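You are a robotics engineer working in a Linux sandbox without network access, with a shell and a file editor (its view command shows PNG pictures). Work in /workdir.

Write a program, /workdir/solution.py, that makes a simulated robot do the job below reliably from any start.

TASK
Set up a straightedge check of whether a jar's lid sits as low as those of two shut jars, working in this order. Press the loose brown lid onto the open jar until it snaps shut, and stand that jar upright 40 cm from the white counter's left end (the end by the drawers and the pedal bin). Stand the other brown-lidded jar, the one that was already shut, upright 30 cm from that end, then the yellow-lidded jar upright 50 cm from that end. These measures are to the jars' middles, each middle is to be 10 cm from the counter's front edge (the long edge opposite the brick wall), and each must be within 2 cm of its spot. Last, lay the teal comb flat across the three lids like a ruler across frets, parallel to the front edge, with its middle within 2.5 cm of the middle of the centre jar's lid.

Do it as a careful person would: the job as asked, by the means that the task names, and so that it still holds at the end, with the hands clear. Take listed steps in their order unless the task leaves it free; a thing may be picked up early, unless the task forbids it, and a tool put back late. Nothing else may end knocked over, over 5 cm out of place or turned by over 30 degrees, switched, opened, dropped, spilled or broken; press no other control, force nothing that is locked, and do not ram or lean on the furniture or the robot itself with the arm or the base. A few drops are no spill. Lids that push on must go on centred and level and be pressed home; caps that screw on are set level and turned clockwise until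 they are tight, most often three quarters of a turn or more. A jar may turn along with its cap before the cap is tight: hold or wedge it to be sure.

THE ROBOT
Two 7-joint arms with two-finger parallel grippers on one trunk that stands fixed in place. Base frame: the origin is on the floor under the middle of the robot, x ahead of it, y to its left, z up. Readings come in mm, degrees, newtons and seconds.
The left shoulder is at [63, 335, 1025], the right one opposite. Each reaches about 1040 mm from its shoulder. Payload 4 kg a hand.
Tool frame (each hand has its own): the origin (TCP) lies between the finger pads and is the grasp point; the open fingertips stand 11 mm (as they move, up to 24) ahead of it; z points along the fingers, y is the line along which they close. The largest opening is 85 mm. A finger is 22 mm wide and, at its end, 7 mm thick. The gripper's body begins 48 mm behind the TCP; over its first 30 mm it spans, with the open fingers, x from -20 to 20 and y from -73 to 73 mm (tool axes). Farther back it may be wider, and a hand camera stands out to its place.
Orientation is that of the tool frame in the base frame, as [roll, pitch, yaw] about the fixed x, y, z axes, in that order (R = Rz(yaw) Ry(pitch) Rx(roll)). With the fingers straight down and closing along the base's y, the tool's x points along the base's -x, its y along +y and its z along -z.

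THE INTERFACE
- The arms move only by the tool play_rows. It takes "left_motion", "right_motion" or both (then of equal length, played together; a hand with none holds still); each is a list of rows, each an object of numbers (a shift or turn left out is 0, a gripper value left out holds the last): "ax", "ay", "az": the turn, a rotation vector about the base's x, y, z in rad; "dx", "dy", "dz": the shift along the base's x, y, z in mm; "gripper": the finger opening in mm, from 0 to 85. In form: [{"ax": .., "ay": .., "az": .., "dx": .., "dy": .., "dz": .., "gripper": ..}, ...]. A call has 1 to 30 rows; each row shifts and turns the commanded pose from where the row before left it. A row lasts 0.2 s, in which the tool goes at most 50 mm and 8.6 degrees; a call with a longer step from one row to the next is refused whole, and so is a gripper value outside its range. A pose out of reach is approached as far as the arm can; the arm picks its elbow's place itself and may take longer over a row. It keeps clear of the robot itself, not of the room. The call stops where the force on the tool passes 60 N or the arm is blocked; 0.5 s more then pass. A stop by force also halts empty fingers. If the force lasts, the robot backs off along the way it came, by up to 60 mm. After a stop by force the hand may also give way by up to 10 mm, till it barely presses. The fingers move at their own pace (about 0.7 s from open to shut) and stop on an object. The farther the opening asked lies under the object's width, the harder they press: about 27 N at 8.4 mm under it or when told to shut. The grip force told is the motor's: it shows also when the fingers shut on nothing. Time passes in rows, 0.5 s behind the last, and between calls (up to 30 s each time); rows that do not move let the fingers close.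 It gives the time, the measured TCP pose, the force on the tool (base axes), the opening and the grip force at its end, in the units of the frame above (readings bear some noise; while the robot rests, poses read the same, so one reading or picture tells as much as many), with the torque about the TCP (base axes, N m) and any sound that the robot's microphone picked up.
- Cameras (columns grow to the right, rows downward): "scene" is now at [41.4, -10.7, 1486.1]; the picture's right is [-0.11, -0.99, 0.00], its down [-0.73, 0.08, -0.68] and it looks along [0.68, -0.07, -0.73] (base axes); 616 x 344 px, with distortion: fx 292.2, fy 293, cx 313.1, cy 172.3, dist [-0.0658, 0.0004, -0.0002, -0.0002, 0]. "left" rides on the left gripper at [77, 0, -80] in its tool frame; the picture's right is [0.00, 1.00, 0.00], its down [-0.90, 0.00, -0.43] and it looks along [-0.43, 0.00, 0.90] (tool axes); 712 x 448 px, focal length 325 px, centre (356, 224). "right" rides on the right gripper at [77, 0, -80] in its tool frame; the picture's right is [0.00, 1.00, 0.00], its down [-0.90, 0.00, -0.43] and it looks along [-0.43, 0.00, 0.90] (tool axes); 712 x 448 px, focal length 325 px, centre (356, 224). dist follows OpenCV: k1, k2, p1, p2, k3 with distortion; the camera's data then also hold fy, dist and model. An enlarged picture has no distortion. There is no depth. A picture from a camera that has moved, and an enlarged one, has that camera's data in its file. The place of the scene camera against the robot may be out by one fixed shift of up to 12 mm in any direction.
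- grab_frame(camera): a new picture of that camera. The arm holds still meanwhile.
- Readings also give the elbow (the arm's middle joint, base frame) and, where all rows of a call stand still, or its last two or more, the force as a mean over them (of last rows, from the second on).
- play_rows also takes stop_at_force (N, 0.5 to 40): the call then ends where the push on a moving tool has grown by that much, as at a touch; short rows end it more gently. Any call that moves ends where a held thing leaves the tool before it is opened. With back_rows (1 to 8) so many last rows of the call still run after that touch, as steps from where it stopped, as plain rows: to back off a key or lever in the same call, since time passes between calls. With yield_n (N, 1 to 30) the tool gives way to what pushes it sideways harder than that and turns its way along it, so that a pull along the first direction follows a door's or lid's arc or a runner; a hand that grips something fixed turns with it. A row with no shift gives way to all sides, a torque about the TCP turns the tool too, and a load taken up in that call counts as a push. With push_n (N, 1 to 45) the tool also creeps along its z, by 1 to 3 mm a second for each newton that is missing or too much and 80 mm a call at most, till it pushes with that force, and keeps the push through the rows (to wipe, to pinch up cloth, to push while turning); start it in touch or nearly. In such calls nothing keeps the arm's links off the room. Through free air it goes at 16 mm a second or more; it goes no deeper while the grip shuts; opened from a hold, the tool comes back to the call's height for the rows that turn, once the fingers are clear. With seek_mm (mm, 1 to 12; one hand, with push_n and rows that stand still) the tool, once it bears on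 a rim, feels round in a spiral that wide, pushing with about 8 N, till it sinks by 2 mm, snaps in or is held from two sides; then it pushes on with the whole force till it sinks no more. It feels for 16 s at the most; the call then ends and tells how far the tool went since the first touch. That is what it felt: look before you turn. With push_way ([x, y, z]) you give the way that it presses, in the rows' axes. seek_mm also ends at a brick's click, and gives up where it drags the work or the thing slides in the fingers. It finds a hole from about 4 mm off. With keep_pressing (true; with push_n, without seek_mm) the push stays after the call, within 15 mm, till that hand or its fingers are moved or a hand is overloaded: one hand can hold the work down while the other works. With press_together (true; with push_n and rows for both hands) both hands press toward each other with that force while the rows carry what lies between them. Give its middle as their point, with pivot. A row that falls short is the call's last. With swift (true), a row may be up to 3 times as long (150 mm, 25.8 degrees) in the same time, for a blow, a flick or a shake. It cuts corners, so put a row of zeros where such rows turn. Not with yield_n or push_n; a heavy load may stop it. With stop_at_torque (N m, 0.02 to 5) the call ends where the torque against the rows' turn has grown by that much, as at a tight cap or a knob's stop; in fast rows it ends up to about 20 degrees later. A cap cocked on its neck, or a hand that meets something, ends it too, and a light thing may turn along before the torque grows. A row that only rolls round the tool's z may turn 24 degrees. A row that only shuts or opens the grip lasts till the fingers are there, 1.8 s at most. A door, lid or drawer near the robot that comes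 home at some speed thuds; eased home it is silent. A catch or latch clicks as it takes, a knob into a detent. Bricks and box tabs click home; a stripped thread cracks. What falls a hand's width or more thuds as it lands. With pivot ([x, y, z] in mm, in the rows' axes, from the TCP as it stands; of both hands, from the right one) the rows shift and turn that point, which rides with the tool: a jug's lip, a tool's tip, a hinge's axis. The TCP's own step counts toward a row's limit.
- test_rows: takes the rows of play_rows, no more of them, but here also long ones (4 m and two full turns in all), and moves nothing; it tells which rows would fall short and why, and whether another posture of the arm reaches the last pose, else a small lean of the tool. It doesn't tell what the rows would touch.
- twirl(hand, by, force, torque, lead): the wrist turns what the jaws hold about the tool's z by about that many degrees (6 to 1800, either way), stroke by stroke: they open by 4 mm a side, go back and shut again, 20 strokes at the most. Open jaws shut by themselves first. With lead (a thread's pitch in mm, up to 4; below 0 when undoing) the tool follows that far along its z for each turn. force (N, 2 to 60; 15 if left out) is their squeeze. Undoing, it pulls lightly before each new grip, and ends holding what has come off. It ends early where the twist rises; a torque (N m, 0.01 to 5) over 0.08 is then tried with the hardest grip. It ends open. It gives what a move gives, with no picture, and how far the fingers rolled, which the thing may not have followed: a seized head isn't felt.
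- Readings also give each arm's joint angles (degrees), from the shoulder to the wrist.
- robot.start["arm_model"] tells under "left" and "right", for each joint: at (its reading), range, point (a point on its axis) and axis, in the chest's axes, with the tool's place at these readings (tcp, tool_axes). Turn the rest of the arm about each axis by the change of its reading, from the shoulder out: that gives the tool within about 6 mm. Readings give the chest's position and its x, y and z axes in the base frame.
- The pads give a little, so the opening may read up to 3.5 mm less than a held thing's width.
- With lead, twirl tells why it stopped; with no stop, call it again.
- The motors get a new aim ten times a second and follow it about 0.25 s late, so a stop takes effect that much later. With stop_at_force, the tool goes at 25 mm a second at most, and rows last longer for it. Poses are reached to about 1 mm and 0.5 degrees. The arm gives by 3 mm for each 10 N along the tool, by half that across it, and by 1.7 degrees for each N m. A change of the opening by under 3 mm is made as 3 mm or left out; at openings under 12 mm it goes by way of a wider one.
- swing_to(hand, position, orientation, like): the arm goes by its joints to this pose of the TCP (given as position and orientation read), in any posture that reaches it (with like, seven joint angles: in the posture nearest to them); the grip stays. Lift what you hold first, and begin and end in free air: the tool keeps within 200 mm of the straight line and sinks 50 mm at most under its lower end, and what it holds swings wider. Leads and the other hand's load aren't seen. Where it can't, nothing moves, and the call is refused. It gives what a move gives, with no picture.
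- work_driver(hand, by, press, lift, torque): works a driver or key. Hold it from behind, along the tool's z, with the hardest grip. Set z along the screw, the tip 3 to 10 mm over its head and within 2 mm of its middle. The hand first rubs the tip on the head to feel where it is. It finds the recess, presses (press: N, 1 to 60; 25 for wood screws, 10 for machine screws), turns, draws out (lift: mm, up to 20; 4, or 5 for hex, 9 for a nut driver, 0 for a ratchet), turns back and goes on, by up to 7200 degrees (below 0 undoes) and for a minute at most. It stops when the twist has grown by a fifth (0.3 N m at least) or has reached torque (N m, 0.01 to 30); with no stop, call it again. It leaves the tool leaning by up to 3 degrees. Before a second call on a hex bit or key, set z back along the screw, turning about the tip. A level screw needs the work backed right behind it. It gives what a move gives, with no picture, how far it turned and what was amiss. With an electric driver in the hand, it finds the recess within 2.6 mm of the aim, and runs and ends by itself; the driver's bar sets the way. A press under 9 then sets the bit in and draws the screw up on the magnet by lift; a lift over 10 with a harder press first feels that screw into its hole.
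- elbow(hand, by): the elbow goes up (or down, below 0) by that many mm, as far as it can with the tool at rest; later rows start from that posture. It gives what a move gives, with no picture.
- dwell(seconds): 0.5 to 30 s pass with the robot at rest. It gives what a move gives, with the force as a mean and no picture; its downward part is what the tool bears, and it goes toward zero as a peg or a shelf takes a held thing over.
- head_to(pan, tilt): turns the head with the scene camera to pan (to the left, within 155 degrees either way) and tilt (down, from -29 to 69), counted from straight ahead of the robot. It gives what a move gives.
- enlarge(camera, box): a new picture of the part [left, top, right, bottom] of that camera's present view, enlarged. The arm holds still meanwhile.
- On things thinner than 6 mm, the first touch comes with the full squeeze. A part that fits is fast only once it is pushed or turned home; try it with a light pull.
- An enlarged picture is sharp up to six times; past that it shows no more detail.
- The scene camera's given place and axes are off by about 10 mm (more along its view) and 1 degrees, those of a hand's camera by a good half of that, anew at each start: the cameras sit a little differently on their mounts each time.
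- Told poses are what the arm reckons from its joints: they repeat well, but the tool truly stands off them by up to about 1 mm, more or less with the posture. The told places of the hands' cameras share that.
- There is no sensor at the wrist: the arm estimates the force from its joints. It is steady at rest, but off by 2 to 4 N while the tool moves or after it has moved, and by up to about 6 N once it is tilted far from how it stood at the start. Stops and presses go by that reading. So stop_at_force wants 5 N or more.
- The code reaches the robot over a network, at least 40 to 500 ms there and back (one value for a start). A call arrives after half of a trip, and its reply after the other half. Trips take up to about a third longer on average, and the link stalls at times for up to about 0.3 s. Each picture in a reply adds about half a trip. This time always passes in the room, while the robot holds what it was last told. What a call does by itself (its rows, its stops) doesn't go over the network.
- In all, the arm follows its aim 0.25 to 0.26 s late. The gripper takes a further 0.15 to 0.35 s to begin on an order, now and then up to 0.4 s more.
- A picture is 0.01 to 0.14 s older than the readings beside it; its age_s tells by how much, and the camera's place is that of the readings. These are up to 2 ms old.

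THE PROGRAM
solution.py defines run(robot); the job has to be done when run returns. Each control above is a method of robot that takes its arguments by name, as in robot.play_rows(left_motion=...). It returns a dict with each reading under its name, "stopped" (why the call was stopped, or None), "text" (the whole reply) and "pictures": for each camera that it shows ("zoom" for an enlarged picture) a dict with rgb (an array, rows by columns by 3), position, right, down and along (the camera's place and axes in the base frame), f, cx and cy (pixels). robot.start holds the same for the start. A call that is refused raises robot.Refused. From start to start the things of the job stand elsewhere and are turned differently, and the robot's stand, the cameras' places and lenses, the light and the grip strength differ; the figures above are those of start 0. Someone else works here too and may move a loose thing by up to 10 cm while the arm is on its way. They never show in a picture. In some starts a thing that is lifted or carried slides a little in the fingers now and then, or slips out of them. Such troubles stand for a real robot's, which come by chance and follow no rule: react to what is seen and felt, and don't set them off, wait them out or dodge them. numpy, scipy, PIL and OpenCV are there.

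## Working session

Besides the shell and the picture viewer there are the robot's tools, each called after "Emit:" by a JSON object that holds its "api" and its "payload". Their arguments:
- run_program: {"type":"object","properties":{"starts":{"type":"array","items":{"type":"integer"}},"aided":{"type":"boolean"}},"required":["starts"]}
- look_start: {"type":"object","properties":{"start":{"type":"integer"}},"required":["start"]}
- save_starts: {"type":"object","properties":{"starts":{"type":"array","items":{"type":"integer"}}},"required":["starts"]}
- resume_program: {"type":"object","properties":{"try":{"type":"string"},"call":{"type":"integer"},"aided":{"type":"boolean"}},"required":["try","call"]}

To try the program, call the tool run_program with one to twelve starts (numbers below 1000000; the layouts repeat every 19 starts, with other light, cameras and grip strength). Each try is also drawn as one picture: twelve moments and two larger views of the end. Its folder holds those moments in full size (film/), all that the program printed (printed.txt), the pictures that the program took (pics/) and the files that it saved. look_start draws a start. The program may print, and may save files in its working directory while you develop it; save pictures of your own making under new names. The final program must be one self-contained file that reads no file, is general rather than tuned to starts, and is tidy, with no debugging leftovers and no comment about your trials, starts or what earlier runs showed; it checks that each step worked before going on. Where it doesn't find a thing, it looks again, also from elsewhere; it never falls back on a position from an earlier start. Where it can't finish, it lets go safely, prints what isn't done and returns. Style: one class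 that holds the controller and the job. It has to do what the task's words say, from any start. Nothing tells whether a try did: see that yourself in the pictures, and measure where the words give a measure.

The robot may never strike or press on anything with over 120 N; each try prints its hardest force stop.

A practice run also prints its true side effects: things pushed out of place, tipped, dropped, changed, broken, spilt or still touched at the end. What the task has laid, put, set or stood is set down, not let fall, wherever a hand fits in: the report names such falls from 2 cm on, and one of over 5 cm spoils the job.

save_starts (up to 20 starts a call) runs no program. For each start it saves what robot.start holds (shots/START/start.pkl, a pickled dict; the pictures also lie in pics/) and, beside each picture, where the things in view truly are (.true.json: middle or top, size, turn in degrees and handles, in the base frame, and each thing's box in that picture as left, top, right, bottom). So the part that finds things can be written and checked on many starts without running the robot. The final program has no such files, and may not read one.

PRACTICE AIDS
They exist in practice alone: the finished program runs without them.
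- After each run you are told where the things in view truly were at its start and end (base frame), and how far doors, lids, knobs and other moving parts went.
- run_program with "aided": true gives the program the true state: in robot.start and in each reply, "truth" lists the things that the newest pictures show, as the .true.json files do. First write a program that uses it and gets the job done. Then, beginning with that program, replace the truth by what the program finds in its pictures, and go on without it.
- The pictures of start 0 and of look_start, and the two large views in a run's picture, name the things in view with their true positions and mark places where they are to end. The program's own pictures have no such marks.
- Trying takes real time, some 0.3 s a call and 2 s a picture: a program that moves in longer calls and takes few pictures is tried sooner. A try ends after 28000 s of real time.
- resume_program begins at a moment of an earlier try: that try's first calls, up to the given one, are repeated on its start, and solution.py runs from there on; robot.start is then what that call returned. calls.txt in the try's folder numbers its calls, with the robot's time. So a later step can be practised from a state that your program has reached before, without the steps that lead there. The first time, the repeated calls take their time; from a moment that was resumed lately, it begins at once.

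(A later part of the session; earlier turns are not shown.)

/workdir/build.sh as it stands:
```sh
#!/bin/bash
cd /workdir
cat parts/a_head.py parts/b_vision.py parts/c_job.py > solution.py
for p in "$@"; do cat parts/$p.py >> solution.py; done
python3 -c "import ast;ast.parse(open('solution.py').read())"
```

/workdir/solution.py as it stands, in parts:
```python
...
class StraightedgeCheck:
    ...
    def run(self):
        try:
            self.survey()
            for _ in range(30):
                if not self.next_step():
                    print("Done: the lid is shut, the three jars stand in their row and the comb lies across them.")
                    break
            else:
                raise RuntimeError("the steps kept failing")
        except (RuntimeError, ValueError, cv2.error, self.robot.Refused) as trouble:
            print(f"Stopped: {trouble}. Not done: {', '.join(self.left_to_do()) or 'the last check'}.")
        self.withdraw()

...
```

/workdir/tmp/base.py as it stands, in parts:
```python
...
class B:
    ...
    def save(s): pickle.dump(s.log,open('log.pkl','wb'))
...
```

Emit:
{"api": "run_program", "payload": {"starts": [125,126,127,128,129,130,131,132,133,134,135,136], "aided": false}}

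```text
start 125: the program ran to its end; ended at 254 s after 152 calls; force stops 0; side effects: none; picture: runs/022_start125/film.png
truly, at the start (base frame, mm): body butter jar middle [422.0, 55.0, 925.0], turned -97.0 degrees; counter front strip top [559.0, -92.0, 900.0], turned -45.0 degrees; body butter jar middle [629.0, -261.0, 925.0], turned -45.0 degrees; clay mask jar middle [714.0, -162.0, 925.0], turned -45.0 degrees; comb middle [620.0, -12.0, 902.0], turned -45.0 degrees; lid middle [332.0, 120.0, 905.0], turned -45.0 degrees; lid middle [629.0, -261.0, 948.0], turned -45.0 degrees; kitchen scale tare button middle [491.0, 208.0, 919.0], slid to -0.0 (shut 0.0, open 2.0); lid middle [714.0, -162.0, 948.0], turned -45.0 degrees; kitchen scale middle [513.0, 308.0, 909.0], turned -45.0 degrees; hand mirror middle [636.0, 205.0, 906.0], turned 48.0 degrees
truly, at the end (base frame, mm): body butter jar middle [529.0, -107.0, 925.0], turned -96.0 degrees; counter front strip top [559.0, -92.0, 900.0], turned -45.0 degrees; body butter jar middle [458.0, -39.0, 925.0], turned -45.0 degrees; clay mask jar middle [601.0, -179.0, 925.0], turned -45.0 degrees; comb middle [530.0, -106.0, 955.0], turned -44.0 degrees; lid middle [529.0, -107.0, 948.0], turned -45.0 degrees; spray bottle trigger middle [638.0, 506.0, 1125.0], turned to -0.0 degrees (shut 0.0, open 20.0); kitchen scale middle [513.0, 308.0, 909.0], turned -45.0 degrees; spray bottle middle [668.0, 485.0, 1035.0], turned -35.0 degrees
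truly, parts that move: kitchen scale tare button slides from 0 (shut) to 2 (open) mm: -0 at the start, -0 to -0 on the way, -0 at the end; spray bottle trigger turns from 0 (shut) to 20 (open) degrees: -0 at the start, -0 to -0 on the way, -0 at the end; outlet switch turns from -12 (shut) to 12 (open) degrees: -12 at the start, -12 to -12 on the way, -12 at the end
Shutting the open jar.
Standing the centre jar.
Standing the brown jar.
Standing the yellow jar.
Laying the comb.
Done: the lid is shut, the three jars stand in their row and the comb lies across them.

start 126: the program ran to its end; ended at 206 s after 149 calls; force stops 0; side effects: none; picture: runs/022_start126/film.png
truly, at the start (base frame, mm): body butter jar middle [438.0, 85.0, 925.0], turned -45.0 degrees; counter front strip top [594.0, -57.0, 900.0], turned -45.0 degrees; body butter jar middle [665.0, -226.0, 925.0], turned -45.0 degrees; clay mask jar middle [750.0, -127.0, 925.0], turned -45.0 degrees; comb middle [651.0, 23.0, 902.0], turned -45.0 degrees; lid middle [368.0, 156.0, 905.0], turned -45.0 degrees; kitchen scale tare button middle [526.0, 243.0, 919.0], slid to -0.0 (shut 0.0, open 2.0); kitchen scale middle [548.0, 343.0, 909.0], turned -45.0 degrees; lid middle [665.0, -226.0, 948.0], turned -45.0 degrees; lid middle [750.0, -127.0, 948.0], turned -45.0 degrees; hand mirror middle [672.0, 241.0, 906.0], turned 48.0 degrees
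truly, at the end (base frame, mm): body butter jar middle [564.0, -74.0, 925.0], turned -44.0 degrees; body butter jar middle [497.0, -2.0, 925.0], turned -45.0 degrees; clay mask jar middle [638.0, -144.0, 925.0], turned -45.0 degrees; comb middle [564.0, -77.0, 955.0], turned -45.0 degrees; lid middle [564.0, -74.0, 948.0], turned -44.0 degrees; kitchen scale middle [548.0, 343.0, 909.0], turned -45.0 degrees; kitchen scale tare button middle [526.0, 243.0, 919.0], slid to -0.0 (shut 0.0, open 2.0); spray bottle trigger middle [674.0, 541.0, 1125.0], turned to -0.0 degrees (shut 0.0, open 20.0)
truly, parts that move: kitchen scale tare button slides from 0 (shut) to 2 (open) mm: -0 at the start, -0 to -0 on the way, -0 at the end; spray bottle trigger turns from 0 (shut) to 20 (open) degrees: -0 at the start, -0 to -0 on the way, -0 at the end; outlet switch turns from -12 (shut) to 12 (open) degrees: -12 at the start, -12 to -12 on the way, -12 at the end; second drawer slides from 0 (shut) to 485 (open) mm: 0 at the start, 0 to 0 on the way, 0 at the end
Shutting the open jar.
Standing the centre jar.
Standing the brown jar.
Standing the yellow jar.
Laying the comb.
Done: the lid is shut, the three jars stand in their row and the comb lies across them.

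start 127: the program ran to its end; ended at 264 s after 140 calls; force stops 0; side effects: none; picture: runs/022_start127/film.png
truly, at the start (base frame, mm): body butter jar middle [531.0, 80.0, 925.0], turned 129.0 degrees; counter front strip top [665.0, -56.0, 900.0], turned -45.0 degrees; body butter jar middle [735.0, -226.0, 925.0], turned -45.0 degrees; clay mask jar middle [820.0, -127.0, 925.0], turned -45.0 degrees; comb middle [707.0, 29.0, 902.0], turned -45.0 degrees; lid middle [438.0, 156.0, 905.0], turned -45.0 degrees; kitchen scale tare button middle [597.0, 243.0, 919.0], slid to -0.0 (shut 0.0, open 2.0); kitchen scale middle [619.0, 343.0, 909.0], turned -45.0 degrees
truly, at the end (base frame, mm): body butter jar middle [638.0, -70.0, 925.0], turned 129.0 degrees; body butter jar middle [566.0, 0.0, 925.0], turned -45.0 degrees; clay mask jar middle [708.0, -142.0, 925.0], turned -45.0 degrees; comb middle [639.0, -69.0, 955.0], turned -45.0 degrees; lid middle [638.0, -70.0, 948.0], turned -44.0 degrees; kitchen scale middle [619.0, 343.0, 909.0], turned -45.0 degrees
truly, parts that move: kitchen scale tare button slides from 0 (shut) to 2 (open) mm: -0 at the start, -0 to -0 on the way, -0 at the end; outlet switch turns from -12 (shut) to 12 (open) degrees: -12 at the start, -12 to -12 on the way, -12 at the end; second drawer slides from 0 (shut) to 485 (open) mm: 0 at the start, 0 to 0 on the way, 0 at the end
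Shutting the open jar.
Standing the centre jar.
Standing the brown jar.
Standing the yellow jar.
Laying the comb.
Done: the lid is shut, the three jars stand in their row and the comb lies across them.

start 128: the program ran to its end; ended at 213 s after 140 calls; force stops 0; side effects: none; picture: runs/022_start128/film.png
truly, at the start (base frame, mm): body butter jar middle [438.0, 85.0, 925.0], turned -45.0 degrees; counter front strip top [594.0, -57.0, 900.0], turned -45.0 degrees; body butter jar middle [665.0, -226.0, 925.0], turned -45.0 degrees; clay mask jar middle [750.0, -127.0, 925.0], turned -45.0 degrees; comb middle [643.0, 9.0, 902.0], turned -45.0 degrees; lid middle [368.0, 156.0, 905.0], turned -45.0 degrees; kitchen scale tare button middle [526.0, 243.0, 919.0], slid to -0.0 (shut 0.0, open 2.0); lid middle [665.0, -226.0, 948.0], turned -45.0 degrees; kitchen scale middle [548.0, 343.0, 909.0], turned -45.0 degrees
truly, at the end (base frame, mm): body butter jar middle [566.0, -73.0, 925.0], turned -44.0 degrees; body butter jar middle [495.0, -2.0, 925.0], turned -45.0 degrees; clay mask jar middle [636.0, -142.0, 925.0], turned -45.0 degrees; comb middle [566.0, -74.0, 955.0], turned -45.0 degrees; lid middle [566.0, -73.0, 948.0], turned -44.0 degrees; kitchen scale middle [548.0, 343.0, 909.0], turned -45.0 degrees; kitchen scale tare button middle [526.0, 243.0, 919.0], slid to -0.0 (shut 0.0, open 2.0); spray bottle trigger middle [674.0, 541.0, 1125.0], turned to -0.0 degrees (shut 0.0, open 20.0)
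truly, parts that move: kitchen scale tare button slides from 0 (shut) to 2 (open) mm: -0 at the start, -0 to -0 on the way, -0 at the end; spray bottle trigger turns from 0 (shut) to 20 (open) degrees: -0 at the start, -0 to -0 on the way, -0 at the end; outlet switch turns from -12 (shut) to 12 (open) degrees: -12 at the start, -12 to -12 on the way, -12 at the end; second drawer slides from 0 (shut) to 485 (open) mm: 0 at the start, 0 to 0 on the way, 0 at the end
Shutting the open jar.
Standing the centre jar.
Standing the brown jar.
Standing the yellow jar.
Laying the comb.
Done: the lid is shut, the three jars stand in their row and the comb lies across them.

start 129: the program ran to its end; ended at 203 s after 149 calls; force stops 0; side effects: none; picture: runs/022_start129/film.png
truly, at the start (base frame, mm): body butter jar middle [474.0, 49.0, 925.0], turned -45.0 degrees; counter front strip top [629.0, -92.0, 900.0], turned -45.0 degrees; body butter jar middle [700.0, -262.0, 925.0], turned -45.0 degrees; clay mask jar middle [785.0, -163.0, 925.0], turned -45.0 degrees; comb middle [680.0, -9.0, 902.0], turned -45.0 degrees; lid middle [403.0, 120.0, 905.0], turned -45.0 degrees; kitchen scale tare button middle [561.0, 208.0, 919.0], slid to -0.0 (shut 0.0, open 2.0); kitchen scale middle [583.0, 308.0, 909.0], turned -45.0 degrees; hand mirror middle [707.0, 205.0, 906.0], turned 48.0 degrees; top drawer middle [675.0, 116.0, 750.0], slid to -0.0 (shut 0.0, open 485.0); lid middle [700.0, -262.0, 948.0], turned -45.0 degrees
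truly, at the end (base frame, mm): body butter jar middle [598.0, -107.0, 925.0], turned -45.0 degrees; body butter jar middle [529.0, -36.0, 925.0], turned -45.0 degrees; clay mask jar middle [671.0, -177.0, 925.0], turned -45.0 degrees; comb middle [600.0, -108.0, 955.0], turned -45.0 degrees; lid middle [598.0, -107.0, 948.0], turned -45.0 degrees; kitchen scale middle [583.0, 308.0, 909.0], turned -45.0 degrees; spray bottle trigger middle [709.0, 505.0, 1125.0], turned to -0.0 degrees (shut 0.0, open 20.0); kitchen scale tare button middle [561.0, 208.0, 919.0], slid to -0.0 (shut 0.0, open 2.0)
truly, parts that move: kitchen scale tare button slides from 0 (shut) to 2 (open) mm: -0 at the start, -0 to -0 on the way, -0 at the end; top drawer slides from 0 (shut) to 485 (open) mm: -0 at the start, -0 to -0 on the way, -0 at the end; spray bottle trigger turns from 0 (shut) to 20 (open) degrees: -0 at the start, -0 to -0 on the way, -0 at the end; outlet switch turns from -12 (shut) to 12 (open) degrees: -12 at the start, -12 to -12 on the way, -12 at the end; second drawer slides from 0 (shut) to 485 (open) mm: 0 at the start, 0 to 0 on the way, 0 at the end
Shutting the open jar.
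Standing the centre jar.
Standing the brown jar.
Standing the yellow jar.
Laying the comb.
Done: the lid is shut, the three jars stand in their row and the comb lies across them.

start 130: the program ran to its end; ended at 196 s after 144 calls; force stops 0; side effects: none; picture: runs/022_start130/film.png
truly, at the start (base frame, mm): body butter jar middle [424.0, 116.0, 925.0], turned 54.0 degrees; counter front strip top [559.0, -21.0, 900.0], turned -45.0 degrees; body butter jar middle [629.0, -191.0, 925.0], turned -45.0 degrees; clay mask jar middle [714.0, -92.0, 925.0], turned -45.0 degrees; comb middle [601.0, 49.0, 902.0], turned -45.0 degrees; lid middle [332.0, 191.0, 905.0], turned -45.0 degrees; kitchen scale tare button middle [491.0, 279.0, 919.0], slid to -0.0 (shut 0.0, open 2.0); kitchen scale middle [513.0, 378.0, 909.0], turned -45.0 degrees; hand mirror middle [637.0, 276.0, 906.0], turned 48.0 degrees; lid middle [629.0, -191.0, 948.0], turned -45.0 degrees; lid middle [714.0, -92.0, 948.0], turned -45.0 degrees
truly, at the end (base frame, mm): body butter jar middle [532.0, -36.0, 925.0], turned 55.0 degrees; body butter jar middle [461.0, 34.0, 925.0], turned -45.0 degrees; clay mask jar middle [603.0, -109.0, 925.0], turned -45.0 degrees; comb middle [532.0, -37.0, 955.0], turned -45.0 degrees; lid middle [532.0, -36.0, 948.0], turned 0.0 degrees; kitchen scale middle [513.0, 378.0, 909.0], turned -45.0 degrees; kitchen scale tare button middle [491.0, 279.0, 919.0], slid to -0.0 (shut 0.0, open 2.0); spray bottle trigger middle [638.0, 576.0, 1125.0], turned to -0.0 degrees (shut 0.0, open 20.0); spray bottle middle [668.0, 555.0, 1035.0], turned -35.0 degrees
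truly, parts that move: kitchen scale tare button slides from 0 (shut) to 2 (open) mm: -0 at the start, -0 to -0 on the way, -0 at the end; spray bottle trigger turns from 0 (shut) to 20 (open) degrees: -0 at the start, -0 to -0 on the way, -0 at the end; outlet switch turns from -12 (shut) to 12 (open) degrees: -12 at the start, -12 to -12 on the way, -12 at the end; second drawer slides from 0 (shut) to 485 (open) mm: 0 at the start, 0 to 0 on the way, 0 at the end
Shutting the open jar.
Standing the centre jar.
Standing the brown jar.
Standing the yellow jar.
Laying the comb.
Done: the lid is shut, the three jars stand in their row and the comb lies across them.

start 131: the program ran to its end; ended at 2133 s after 1532 calls; force stops 0; side effects: none; picture: runs/022_start131/film.png
truly, at the start (base frame, mm): body butter jar middle [368.0, 85.0, 925.0], turned -45.0 degrees; counter front strip top [523.0, -57.0, 900.0], turned -45.0 degrees; body butter jar middle [594.0, -226.0, 925.0], turned -45.0 degrees; clay mask jar middle [679.0, -127.0, 925.0], turned -45.0 degrees; comb middle [547.0, 24.0, 902.0], turned -45.0 degrees; lid middle [297.0, 156.0, 905.0], turned -45.0 degrees; kitchen scale tare button middle [455.0, 243.0, 919.0], slid to -0.0 (shut 0.0, open 2.0); lid middle [594.0, -226.0, 948.0], turned -45.0 degrees; kitchen scale middle [477.0, 343.0, 909.0], turned -45.0 degrees; lid middle [679.0, -127.0, 948.0], turned -45.0 degrees; hand mirror middle [601.0, 241.0, 906.0], turned 48.0 degrees
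truly, at the end (base frame, mm): body butter jar middle [492.0, -71.0, 925.0], turned -45.0 degrees; counter front strip top [523.0, -57.0, 900.0], turned -45.0 degrees; body butter jar middle [421.0, -2.0, 925.0], turned -45.0 degrees; clay mask jar middle [562.0, -143.0, 925.0], turned -45.0 degrees; comb middle [545.0, 19.0, 902.0], turned -44.0 degrees; lid middle [492.0, -71.0, 948.0], turned -45.0 degrees; kitchen scale middle [477.0, 343.0, 909.0], turned -45.0 degrees; spray bottle trigger middle [603.0, 541.0, 1125.0], turned to -0.0 degrees (shut 0.0, open 20.0); kitchen scale tare button middle [455.0, 243.0, 919.0], slid to -0.0 (shut 0.0, open 2.0); spray bottle middle [633.0, 520.0, 1035.0], turned -35.0 degrees
truly, parts that move: kitchen scale tare button slides from 0 (shut) to 2 (open) mm: -0 at the start, -0 to -0 on the way, -0 at the end; spray bottle trigger turns from 0 (shut) to 20 (open) degrees: -0 at the start, -0 to -0 on the way, -0 at the end; outlet switch turns from -12 (shut) to 12 (open) degrees: -12 at the start, -12 to -12 on the way, -12 at the end
d was lost.
The hold was lost.
The hold was lost.
The hold was lost.
The hold was lost.
Laying the comb.
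The hold was lost.
The hold was lost.
The hold was lost.
The hold was lost.
The hold was lost.
Laying the comb.
The hold was lost.
The hold was lost.
The hold was lost.
The hold was lost.
The hold was lost.
Laying the comb.
The hold was lost.
The hold was lost.
The hold was lost.
The hold was lost.
The hold was lost.
Laying the comb.
The hold was lost.
The hold was lost.
The hold was lost.
The hold was lost.
The hold was lost.
Laying the comb.
The hold was lost.
The hold was lost.
The hold was lost.
The hold was lost.
The hold was lost.
Laying the comb.
The hold was lost.
The hold was lost.
The hold was lost.
The hold was lost.
The hold was lost.
Laying the comb.
The hold was lost.
The hold was lost.
The hold was lost.
The hold was lost.
The hold was lost.
Laying the comb.
The hold was lost.
The hold was lost.
The hold was lost.
The hold was lost.
The hold was lost.
Laying the comb.
The hold was lost.
The hold was lost.
The hold was lost.
The hold was lost.
The hold was lost.
Laying the comb.
The hold was lost.
The hold was lost.
The hold was lost.
The hold was lost.
The hold was lost.
Laying the comb.
The hold was lost.
The hold was lost.
The hold was lost.
The hold was lost.
The hold was lost.
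Laying the comb.
The hold was lost.
The hold was lost.
The hold was lost.
The hold was lost.
The hold was lost.
Laying the comb.
The hold was lost.
The hold was lost.
The hold was lost.
The hold was lost.
The hold was lost.
Laying the comb.
The hold was lost.
The hold was lost.
The hold was lost.
The hold was lost.
The hold was lost.
Laying the comb.
The hold was lost.
The hold was lost.
The hold was lost.
The hold was lost.
The hold was lost.
Laying the comb.
The hold was lost.
The hold was lost.
The hold was lost.
The hold was lost.
The hold was lost.
Laying the comb.
The hold was lost.
The hold was lost.
The hold was lost.
The hold was lost.
The hold was lost.
Laying the comb.
The hold was lost.
The hold was lost.
The hold was lost.
The hold was lost.
The hold was lost.
Laying the comb.
The hold was lost.
The hold was lost.
The hold was lost.
The hold was lost.
The hold was lost.
Laying the comb.
The hold was lost.
The hold was lost.
The hold was lost.
The hold was lost.
The hold was lost.
Laying the comb.
The hold was lost.
The hold was lost.
The hold was lost.
The hold was lost.
The hold was lost.
Stopped: the steps kept failing. Not done: laying the comb.

start 132: the program ran to its end; ended at 219 s after 157 calls; force stops 0; side effects: none; picture: runs/022_start132/film.png
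truly, at the start (base frame, mm): body butter jar middle [368.0, 85.0, 925.0], turned -45.0 degrees; counter front strip top [523.0, -56.0, 900.0], turned -45.0 degrees; body butter jar middle [594.0, -226.0, 925.0], turned -45.0 degrees; clay mask jar middle [679.0, -127.0, 925.0], turned -45.0 degrees; comb middle [563.0, 17.0, 902.0], turned -45.0 degrees; lid middle [297.0, 156.0, 905.0], turned -45.0 degrees; kitchen scale tare button middle [455.0, 243.0, 919.0], slid to -0.0 (shut 0.0, open 2.0); kitchen scale middle [477.0, 343.0, 909.0], turned -45.0 degrees; hand mirror middle [601.0, 241.0, 906.0], turned 48.0 degrees; lid middle [594.0, -226.0, 948.0], turned -45.0 degrees; lid middle [679.0, -127.0, 948.0], turned -45.0 degrees; spray bottle trigger middle [603.0, 541.0, 1125.0], turned to -0.0 degrees (shut 0.0, open 20.0)
truly, at the end (base frame, mm): body butter jar middle [495.0, -71.0, 925.0], turned -45.0 degrees; body butter jar middle [426.0, -2.0, 925.0], turned -45.0 degrees; clay mask jar middle [566.0, -142.0, 925.0], turned -45.0 degrees; comb middle [496.0, -71.0, 955.0], turned -45.0 degrees; lid middle [495.0, -71.0, 948.0], turned -16.0 degrees; kitchen scale middle [477.0, 343.0, 909.0], turned -45.0 degrees; spray bottle trigger middle [603.0, 541.0, 1125.0], turned to -0.0 degrees (shut 0.0, open 20.0); kitchen scale tare button middle [455.0, 243.0, 919.0], slid to -0.0 (shut 0.0, open 2.0); spray bottle middle [633.0, 520.0, 1035.0], turned -35.0 degrees
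truly, parts that move: kitchen scale tare button slides from 0 (shut) to 2 (open) mm: -0 at the start, -0 to -0 on the way, -0 at the end; spray bottle trigger turns from 0 (shut) to 20 (open) degrees: -0 at the start, -0 to -0 on the way, -0 at the end; outlet switch turns from -12 (shut) to 12 (open) degrees: -12 at the start, -12 to -12 on the way, -12 at the end
Shutting the open jar.
Standing the centre jar.
Standing the brown jar.
The hold was lost.
Standing the brown jar.
Standing the yellow jar.
Laying the comb.
Done: the lid is shut, the three jars stand in their row and the comb lies across them.

start 133: the program ran to its end; ended at 193 s after 141 calls; force stops 0; side effects: none; picture: runs/022_start133/film.png
truly, at the start (base frame, mm): body butter jar middle [446.0, 95.0, 925.0], turned 80.0 degrees; counter front strip top [594.0, -57.0, 900.0], turned -45.0 degrees; body butter jar middle [665.0, -226.0, 925.0], turned -45.0 degrees; clay mask jar middle [750.0, -127.0, 925.0], turned -45.0 degrees; comb middle [636.0, 28.0, 902.0], turned -45.0 degrees; lid middle [368.0, 156.0, 905.0], turned -45.0 degrees; kitchen scale tare button middle [526.0, 243.0, 919.0], slid to -0.0 (shut 0.0, open 2.0); lid middle [665.0, -226.0, 948.0], turned -45.0 degrees; kitchen scale middle [548.0, 343.0, 909.0], turned -45.0 degrees; lid middle [750.0, -127.0, 948.0], turned -45.0 degrees; hand mirror middle [672.0, 241.0, 906.0], turned 48.0 degrees
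truly, at the end (base frame, mm): body butter jar middle [566.0, -73.0, 925.0], turned 82.0 degrees; body butter jar middle [495.0, 0.0, 925.0], turned -45.0 degrees; clay mask jar middle [637.0, -143.0, 925.0], turned -45.0 degrees; comb middle [566.0, -75.0, 955.0], turned -45.0 degrees; lid middle [566.0, -73.0, 948.0], turned -44.0 degrees; kitchen scale middle [548.0, 343.0, 909.0], turned -45.0 degrees; kitchen scale tare button middle [526.0, 243.0, 919.0], slid to -0.0 (shut 0.0, open 2.0); spray bottle trigger middle [674.0, 541.0, 1125.0], turned to -0.0 degrees (shut 0.0, open 20.0)
truly, parts that move: kitchen scale tare button slides from 0 (shut) to 2 (open) mm: -0 at the start, -0 to -0 on the way, -0 at the end; spray bottle trigger turns from 0 (shut) to 20 (open) degrees: -0 at the start, -0 to -0 on the way, -0 at the end; outlet switch turns from -12 (shut) to 12 (open) degrees: -12 at the start, -12 to -12 on the way, -12 at the end; second drawer slides from 0 (shut) to 485 (open) mm: 0 at the start, 0 to 0 on the way, 0 at the end
Shutting the open jar.
Standing the centre jar.
Standing the brown jar.
Standing the yellow jar.
Laying the comb.
Done: the lid is shut, the three jars stand in their row and the comb lies across them.

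start 134: the program ran to its end; ended at 203 s after 140 calls; force stops 0; side effects: none; picture: runs/022_start134/film.png
truly, at the start (base frame, mm): body butter jar middle [438.0, 85.0, 925.0], turned -45.0 degrees; counter front strip top [594.0, -56.0, 900.0], turned -45.0 degrees; body butter jar middle [665.0, -226.0, 925.0], turned -45.0 degrees; clay mask jar middle [750.0, -127.0, 925.0], turned -45.0 degrees; comb middle [642.0, 12.0, 902.0], turned -45.0 degrees; lid middle [368.0, 156.0, 905.0], turned -45.0 degrees; lid middle [665.0, -226.0, 948.0], turned -45.0 degrees; kitchen scale tare button middle [526.0, 243.0, 919.0], slid to -0.0 (shut 0.0, open 2.0); lid middle [750.0, -127.0, 948.0], turned -45.0 degrees; kitchen scale middle [548.0, 343.0, 909.0], turned -45.0 degrees
truly, at the end (base frame, mm): body butter jar middle [566.0, -72.0, 925.0], turned -44.0 degrees; body butter jar middle [492.0, -1.0, 925.0], turned -45.0 degrees; clay mask jar middle [636.0, -143.0, 925.0], turned -45.0 degrees; comb middle [565.0, -73.0, 955.0], turned -45.0 degrees; lid middle [566.0, -72.0, 948.0], turned -41.0 degrees; kitchen scale middle [548.0, 343.0, 909.0], turned -45.0 degrees; spray bottle trigger middle [673.0, 541.0, 1125.0], turned to -0.0 degrees (shut 0.0, open 20.0)
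truly, parts that move: kitchen scale tare button slides from 0 (shut) to 2 (open) mm: -0 at the start, -0 to -0 on the way, -0 at the end; spray bottle trigger turns from 0 (shut) to 20 (open) degrees: -0 at the start, -0 to -0 on the way, -0 at the end; outlet switch turns from -12 (shut) to 12 (open) degrees: -12 at the start, -12 to -12 on the way, -12 at the end; second drawer slides from 0 (shut) to 485 (open) mm: 0 at the start, 0 to 0 on the way, 0 at the end
Shutting the open jar.
Standing the centre jar.
Standing the brown jar.
Standing the yellow jar.
Laying the comb.
Done: the lid is shut, the three jars stand in their row and the comb lies across them.

start 135: the program ran to its end; ended at 243 s after 139 calls; force stops 0; side effects: none; picture: runs/022_start135/film.png
truly, at the start (base frame, mm): body butter jar middle [438.0, 85.0, 925.0], turned -45.0 degrees; counter front strip top [594.0, -57.0, 900.0], turned -45.0 degrees; body butter jar middle [665.0, -226.0, 925.0], turned -45.0 degrees; clay mask jar middle [750.0, -127.0, 925.0], turned -45.0 degrees; comb middle [659.0, 25.0, 902.0], turned -45.0 degrees; lid middle [368.0, 156.0, 905.0], turned -45.0 degrees; lid middle [665.0, -226.0, 948.0], turned -45.0 degrees; kitchen scale tare button middle [526.0, 243.0, 919.0], slid to -0.0 (shut 0.0, open 2.0); lid middle [750.0, -127.0, 948.0], turned -45.0 degrees; kitchen scale middle [548.0, 343.0, 909.0], turned -45.0 degrees
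truly, at the end (base frame, mm): body butter jar middle [564.0, -72.0, 925.0], turned -44.0 degrees; body butter jar middle [496.0, -1.0, 925.0], turned -45.0 degrees; clay mask jar middle [637.0, -142.0, 925.0], turned -45.0 degrees; comb middle [566.0, -71.0, 955.0], turned -45.0 degrees; lid middle [564.0, -72.0, 948.0], turned -44.0 degrees; kitchen scale middle [548.0, 343.0, 909.0], turned -45.0 degrees; kitchen scale tare button middle [526.0, 243.0, 919.0], slid to -0.0 (shut 0.0, open 2.0); spray bottle trigger middle [674.0, 541.0, 1125.0], turned to -0.0 degrees (shut 0.0, open 20.0)
truly, parts that move: kitchen scale tare button slides from 0 (shut) to 2 (open) mm: -0 at the start, -0 to -0 on the way, -0 at the end; spray bottle trigger turns from 0 (shut) to 20 (open) degrees: -0 at the start, -0 to -0 on the way, -0 at the end; second drawer slides from 0 (shut) to 485 (open) mm: 0 at the start, 0 to 0 on the way, 0 at the end
Shutting the open jar.
Standing the centre jar.
Standing the brown jar.
Standing the yellow jar.
Laying the comb.
Done: the lid is shut, the three jars stand in their row and the comb lies across them.

start 136: the program ran to its end; ended at 228 s after 140 calls; force stops 0; side effects: none; picture: runs/022_start136/film.png
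truly, at the start (base frame, mm): body butter jar middle [476.0, 66.0, 925.0], turned 123.0 degrees; counter front strip top [629.0, -92.0, 900.0], turned -45.0 degrees; body butter jar middle [700.0, -261.0, 925.0], turned -45.0 degrees; clay mask jar middle [785.0, -162.0, 925.0], turned -45.0 degrees; comb middle [672.0, -7.0, 902.0], turned -45.0 degrees; lid middle [403.0, 120.0, 905.0], turned -45.0 degrees; kitchen scale tare button middle [561.0, 208.0, 919.0], slid to -0.0 (shut 0.0, open 2.0); kitchen scale middle [583.0, 308.0, 909.0], turned -45.0 degrees
truly, at the end (base frame, mm): body butter jar middle [599.0, -107.0, 925.0], turned 124.0 degrees; body butter jar middle [529.0, -36.0, 925.0], turned -45.0 degrees; clay mask jar middle [671.0, -177.0, 925.0], turned -45.0 degrees; comb middle [599.0, -108.0, 955.0], turned -45.0 degrees; lid middle [599.0, -107.0, 948.0], turned -45.0 degrees; kitchen scale middle [583.0, 308.0, 909.0], turned -45.0 degrees; spray bottle trigger middle [709.0, 506.0, 1125.0], turned to -0.0 degrees (shut 0.0, open 20.0); kitchen scale tare button middle [561.0, 208.0, 919.0], slid to -0.0 (shut 0.0, open 2.0)
truly, parts that move: kitchen scale tare button slides from 0 (shut) to 2 (open) mm: -0 at the start, -0 to -0 on the way, -0 at the end; spray bottle trigger turns from 0 (shut) to 20 (open) degrees: -0 at the start, -0 to -0 on the way, -0 at the end; outlet switch turns from -12 (shut) to 12 (open) degrees: -12 at the start, -12 to -12 on the way, -12 at the end; second drawer slides from 0 (shut) to 485 (open) mm: 0 at the start, 0 to 0 on the way, 0 at the end
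Shutting the open jar.
Standing the centre jar.
Standing the brown jar.
Standing the yellow jar.
Laying the comb.
Done: the lid is shut, the three jars stand in their row and the comb lies across them.
```

```bash
cd /workdir; sed -n '120,150p' runs/022_start131/calls.txt | tr '\n' ';'; python3 - <<'EOF'
from PIL import Image,ImageDraw
import glob,os
fs=sorted(glob.glob('runs/022_start131/pics/*.png'),key=lambda f:int(os.path.basename(f).split('_')[0]))
fs=[f for f in fs if int(os.path.basename(f).split('_')[0])>150][:6]
W=Image.new('RGB',(3*427,2*269))
for i,f in enumerate(fs):
    im=Image.open(f).convert('RGB').resize((427,269)); ImageDraw.Draw(im).text((4,4),os.path.basename(f),fill='red')
    W.paste(im,((i%3)*427,(i//3)*269))
W.save('tmp/redo.png')
EOF
./build.sh z_dev; sed -i 's/for _ in range(30):/for _ in range(5):/' solution.py
```

```text
120 229.8 s play_rows;121 231.2 s play_rows;122 232.6 s play_rows;123 235.2 s play_rows;124 235.6 s grab_frame;125 239.2 s play_rows;126 239.6 s grab_frame;127 241.0 s play_rows;128 244.0 s play_rows;129 244.3 s grab_frame;130 246.2 s play_rows;131 247.4 s play_rows;132 247.7 s grab_frame;133 249.0 s play_rows;134 251.1 s play_rows;135 251.4 s grab_frame;136 252.7 s play_rows;137 253.9 s play_rows;138 256.4 s play_rows;139 257.6 s play_rows;140 259.0 s play_rows;141 260.8 s play_rows;142 261.1 s grab_frame;143 265.4 s play_rows;144 269.3 s play_rows;145 269.6 s grab_frame;146 271.1 s play_rows;147 275.5 s play_rows;148 275.9 s grab_frame;149 277.8 s play_rows;150 279.0 s play_rows;
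```

View /workdir/tmp/redo.png

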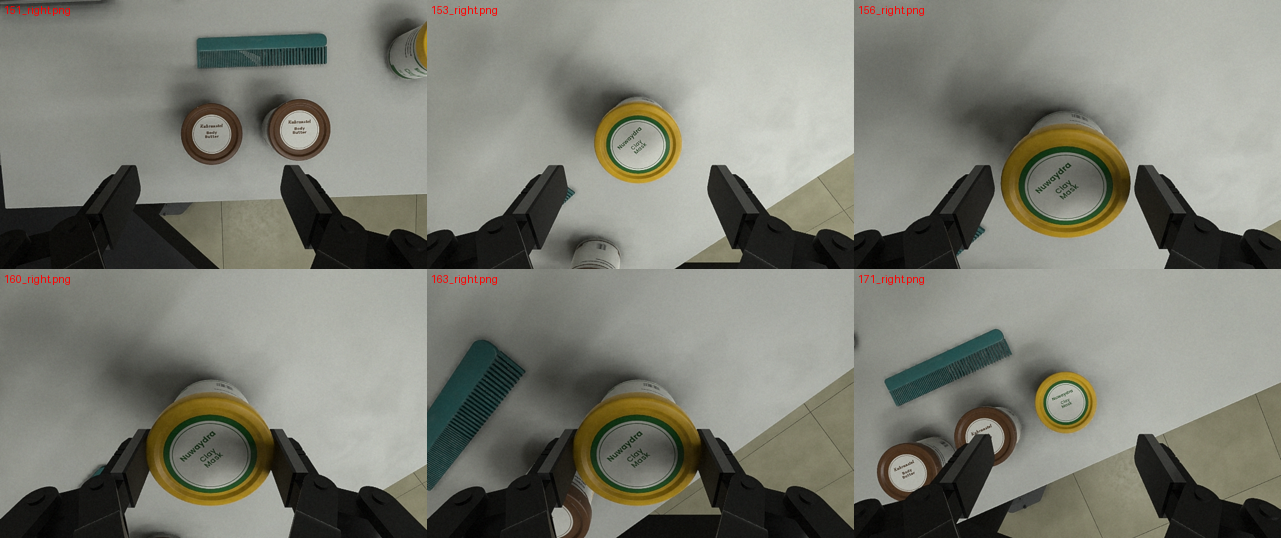

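Emit:
{"api": "run_program", "payload": {"starts": [131], "aided": true}}

```text
start 131: the program ran to its end; ended at 262 s after 151 calls; force stops 0; side effects: none; picture: runs/023_start131/film.png
truly, at the start (base frame, mm): body butter jar middle [368.0, 85.0, 925.0], turned -45.0 degrees; counter front strip top [523.0, -57.0, 900.0], turned -45.0 degrees; body butter jar middle [594.0, -226.0, 925.0], turned -45.0 degrees; clay mask jar middle [679.0, -127.0, 925.0], turned -45.0 degrees; comb middle [547.0, 24.0, 902.0], turned -45.0 degrees; lid middle [297.0, 156.0, 905.0], turned -45.0 degrees; kitchen scale tare button middle [455.0, 243.0, 919.0], slid to -0.0 (shut 0.0, open 2.0); lid middle [594.0, -226.0, 948.0], turned -45.0 degrees; kitchen scale middle [477.0, 343.0, 909.0], turned -45.0 degrees; lid middle [679.0, -127.0, 948.0], turned -45.0 degrees; hand mirror middle [601.0, 241.0, 906.0], turned 48.0 degrees
truly, at the end (base frame, mm): body butter jar middle [494.0, -73.0, 925.0], turned -44.0 degrees; body butter jar middle [421.0, -1.0, 925.0], turned -45.0 degrees; clay mask jar middle [563.0, -142.0, 925.0], turned -45.0 degrees; comb middle [494.0, -71.0, 955.0], turned -45.0 degrees; lid middle [494.0, -73.0, 948.0], turned -53.0 degrees; kitchen scale middle [477.0, 343.0, 909.0], turned -45.0 degrees; spray bottle trigger middle [603.0, 541.0, 1125.0], turned to -0.0 degrees (shut 0.0, open 20.0); kitchen scale tare button middle [455.0, 243.0, 919.0], slid to -0.0 (shut 0.0, open 2.0); spray bottle middle [633.0, 520.0, 1035.0], turned -35.0 degrees
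truly, parts that move: kitchen scale tare button slides from 0 (shut) to 2 (open) mm: -0 at the start, -0 to -0 on the way, -0 at the end; spray bottle trigger turns from 0 (shut) to 20 (open) degrees: -0 at the start, -0 to -0 on the way, -0 at the end; outlet switch turns from -12 (shut) to 12 (open) degrees: -12 at the start, -12 to -12 on the way, -12 at the end
```

```bash
cd /workdir; ./build.sh; sed -n '/^Laying the comb/,$p' runs/023_start131/printed.txt | grep -v PIC | cut -c1-170 | head -28
```

```text
Laying the comb.
  plan comb ('left', 4, -45, -45, 0, [[547.0, 24.0, 971.0], [493.0, -71.0, 971.0]])
   t=226.9 r [279.7, -459.9, 1149.6, 20.0, 0.5, 0.2] Fz=0.9 w=85.2 g=0.1    
   t=232.2 l [548.0, 22.5, 1006.4, -44.7, 3.8, 0.0] Fz=-2.1 w=53.1 g=0.1    
  seen: comb err(-0.7 0.5 0.9 yaw 0.2) | centre err(-1.1 -0.1 0.9)
   t=233.9 l [548.4, 22.1, 1007.1, -44.7, 4.0, 0.0] Fz=-1.8 w=53.1 g=0.0    
   t=238.6 l [548.3, 23.1, 921.0, -44.7, 4.0, 0.0] Fz=0.6 w=53.1 g=1.0 {'stop_at_force': 6} stopped in row 18 (left hand): the force on the tool changed by as much as was
   t=239.6 l [548.4, 23.3, 922.0, -44.7, 4.0, 0.0] Fz=-0.3 w=53.1 g=0.1    
  resight True  [546.8  23.8 904.9] sl 0.0 err(-0.2 -0.2 0.9 yaw 0.1)
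   t=241.8 l [548.7, 23.0, 923.1, -44.7, 4.1, 0.0] Fz=1.6 w=39.9 g=38.1    
   t=243.0 l [548.2, 23.2, 940.9, -44.7, 4.1, 0.0] Fz=-1.1 w=39.9 g=38.5    
  held:  [547.1  24.7 922.7] sl 0.0 err(0.1 -0.3 1.7 yaw 0.3) change [0.3 0.1 0. ]
   t=245.1 l [548.3, 22.8, 988.1, -44.7, 4.0, 0.0] Fz=-1.3 w=39.9 g=37.7    
   t=246.9 l [494.9, -72.0, 988.8, -44.7, 4.0, 0.1] Fz=-0.9 w=39.9 g=37.4    
  held:  [493.3 -70.6 970.6] sl 0.1 err(-0.7 0.4 0.6 yaw 0.2) change [-0.5 -0.2  0. ]
   t=248.5 l [494.5, -72.4, 988.8, -44.7, 4.0, 0.0] Fz=-0.9 w=39.9 g=37.2    
   t=249.7 l [494.2, -72.4, 984.6, -44.7, 4.0, 0.0] Fz=-1.3 w=39.9 g=37.5 {'stop_at_force': 6}   
   t=252.1 l [494.7, -72.1, 976.1, -44.7, 4.0, 0.0] Fz=-0.2 w=39.9 g=37.8 {'stop_at_force': 6} stopped in row 8 (left hand): the force on the tool changed by as much as w
   t=253.5 l [494.7, -72.1, 976.0, -44.7, 4.0, 0.0] Fz=-0.9 w=52.8 g=0.1    
   t=254.7 l [494.3, -72.4, 1006.4, -44.7, 4.1, 0.0] Fz=-1.3 w=52.8 g=0.0    
   t=256.3 l [474.8, -53.7, 1066.9, -42.9, 22.0, -0.1] Fz=-1.0 w=84.9 g=0.1    
  seen: centre err(-1.1 -0.1 0.9) | comb err(-1.1 1.1 0.9 yaw 0.3) | brown  err(-0.3 1.1 0.9) | yellow err(-0.3 1.4 0.9)
Stopped: the steps kept failing. Not done: the last check.
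   t=261.4 l [281.0, 459.1, 1150.6, -19.9, -0.0, 0.2] Fz=-0.5 w=84.9 g=0.1    
                                                                                                                                                                          
```

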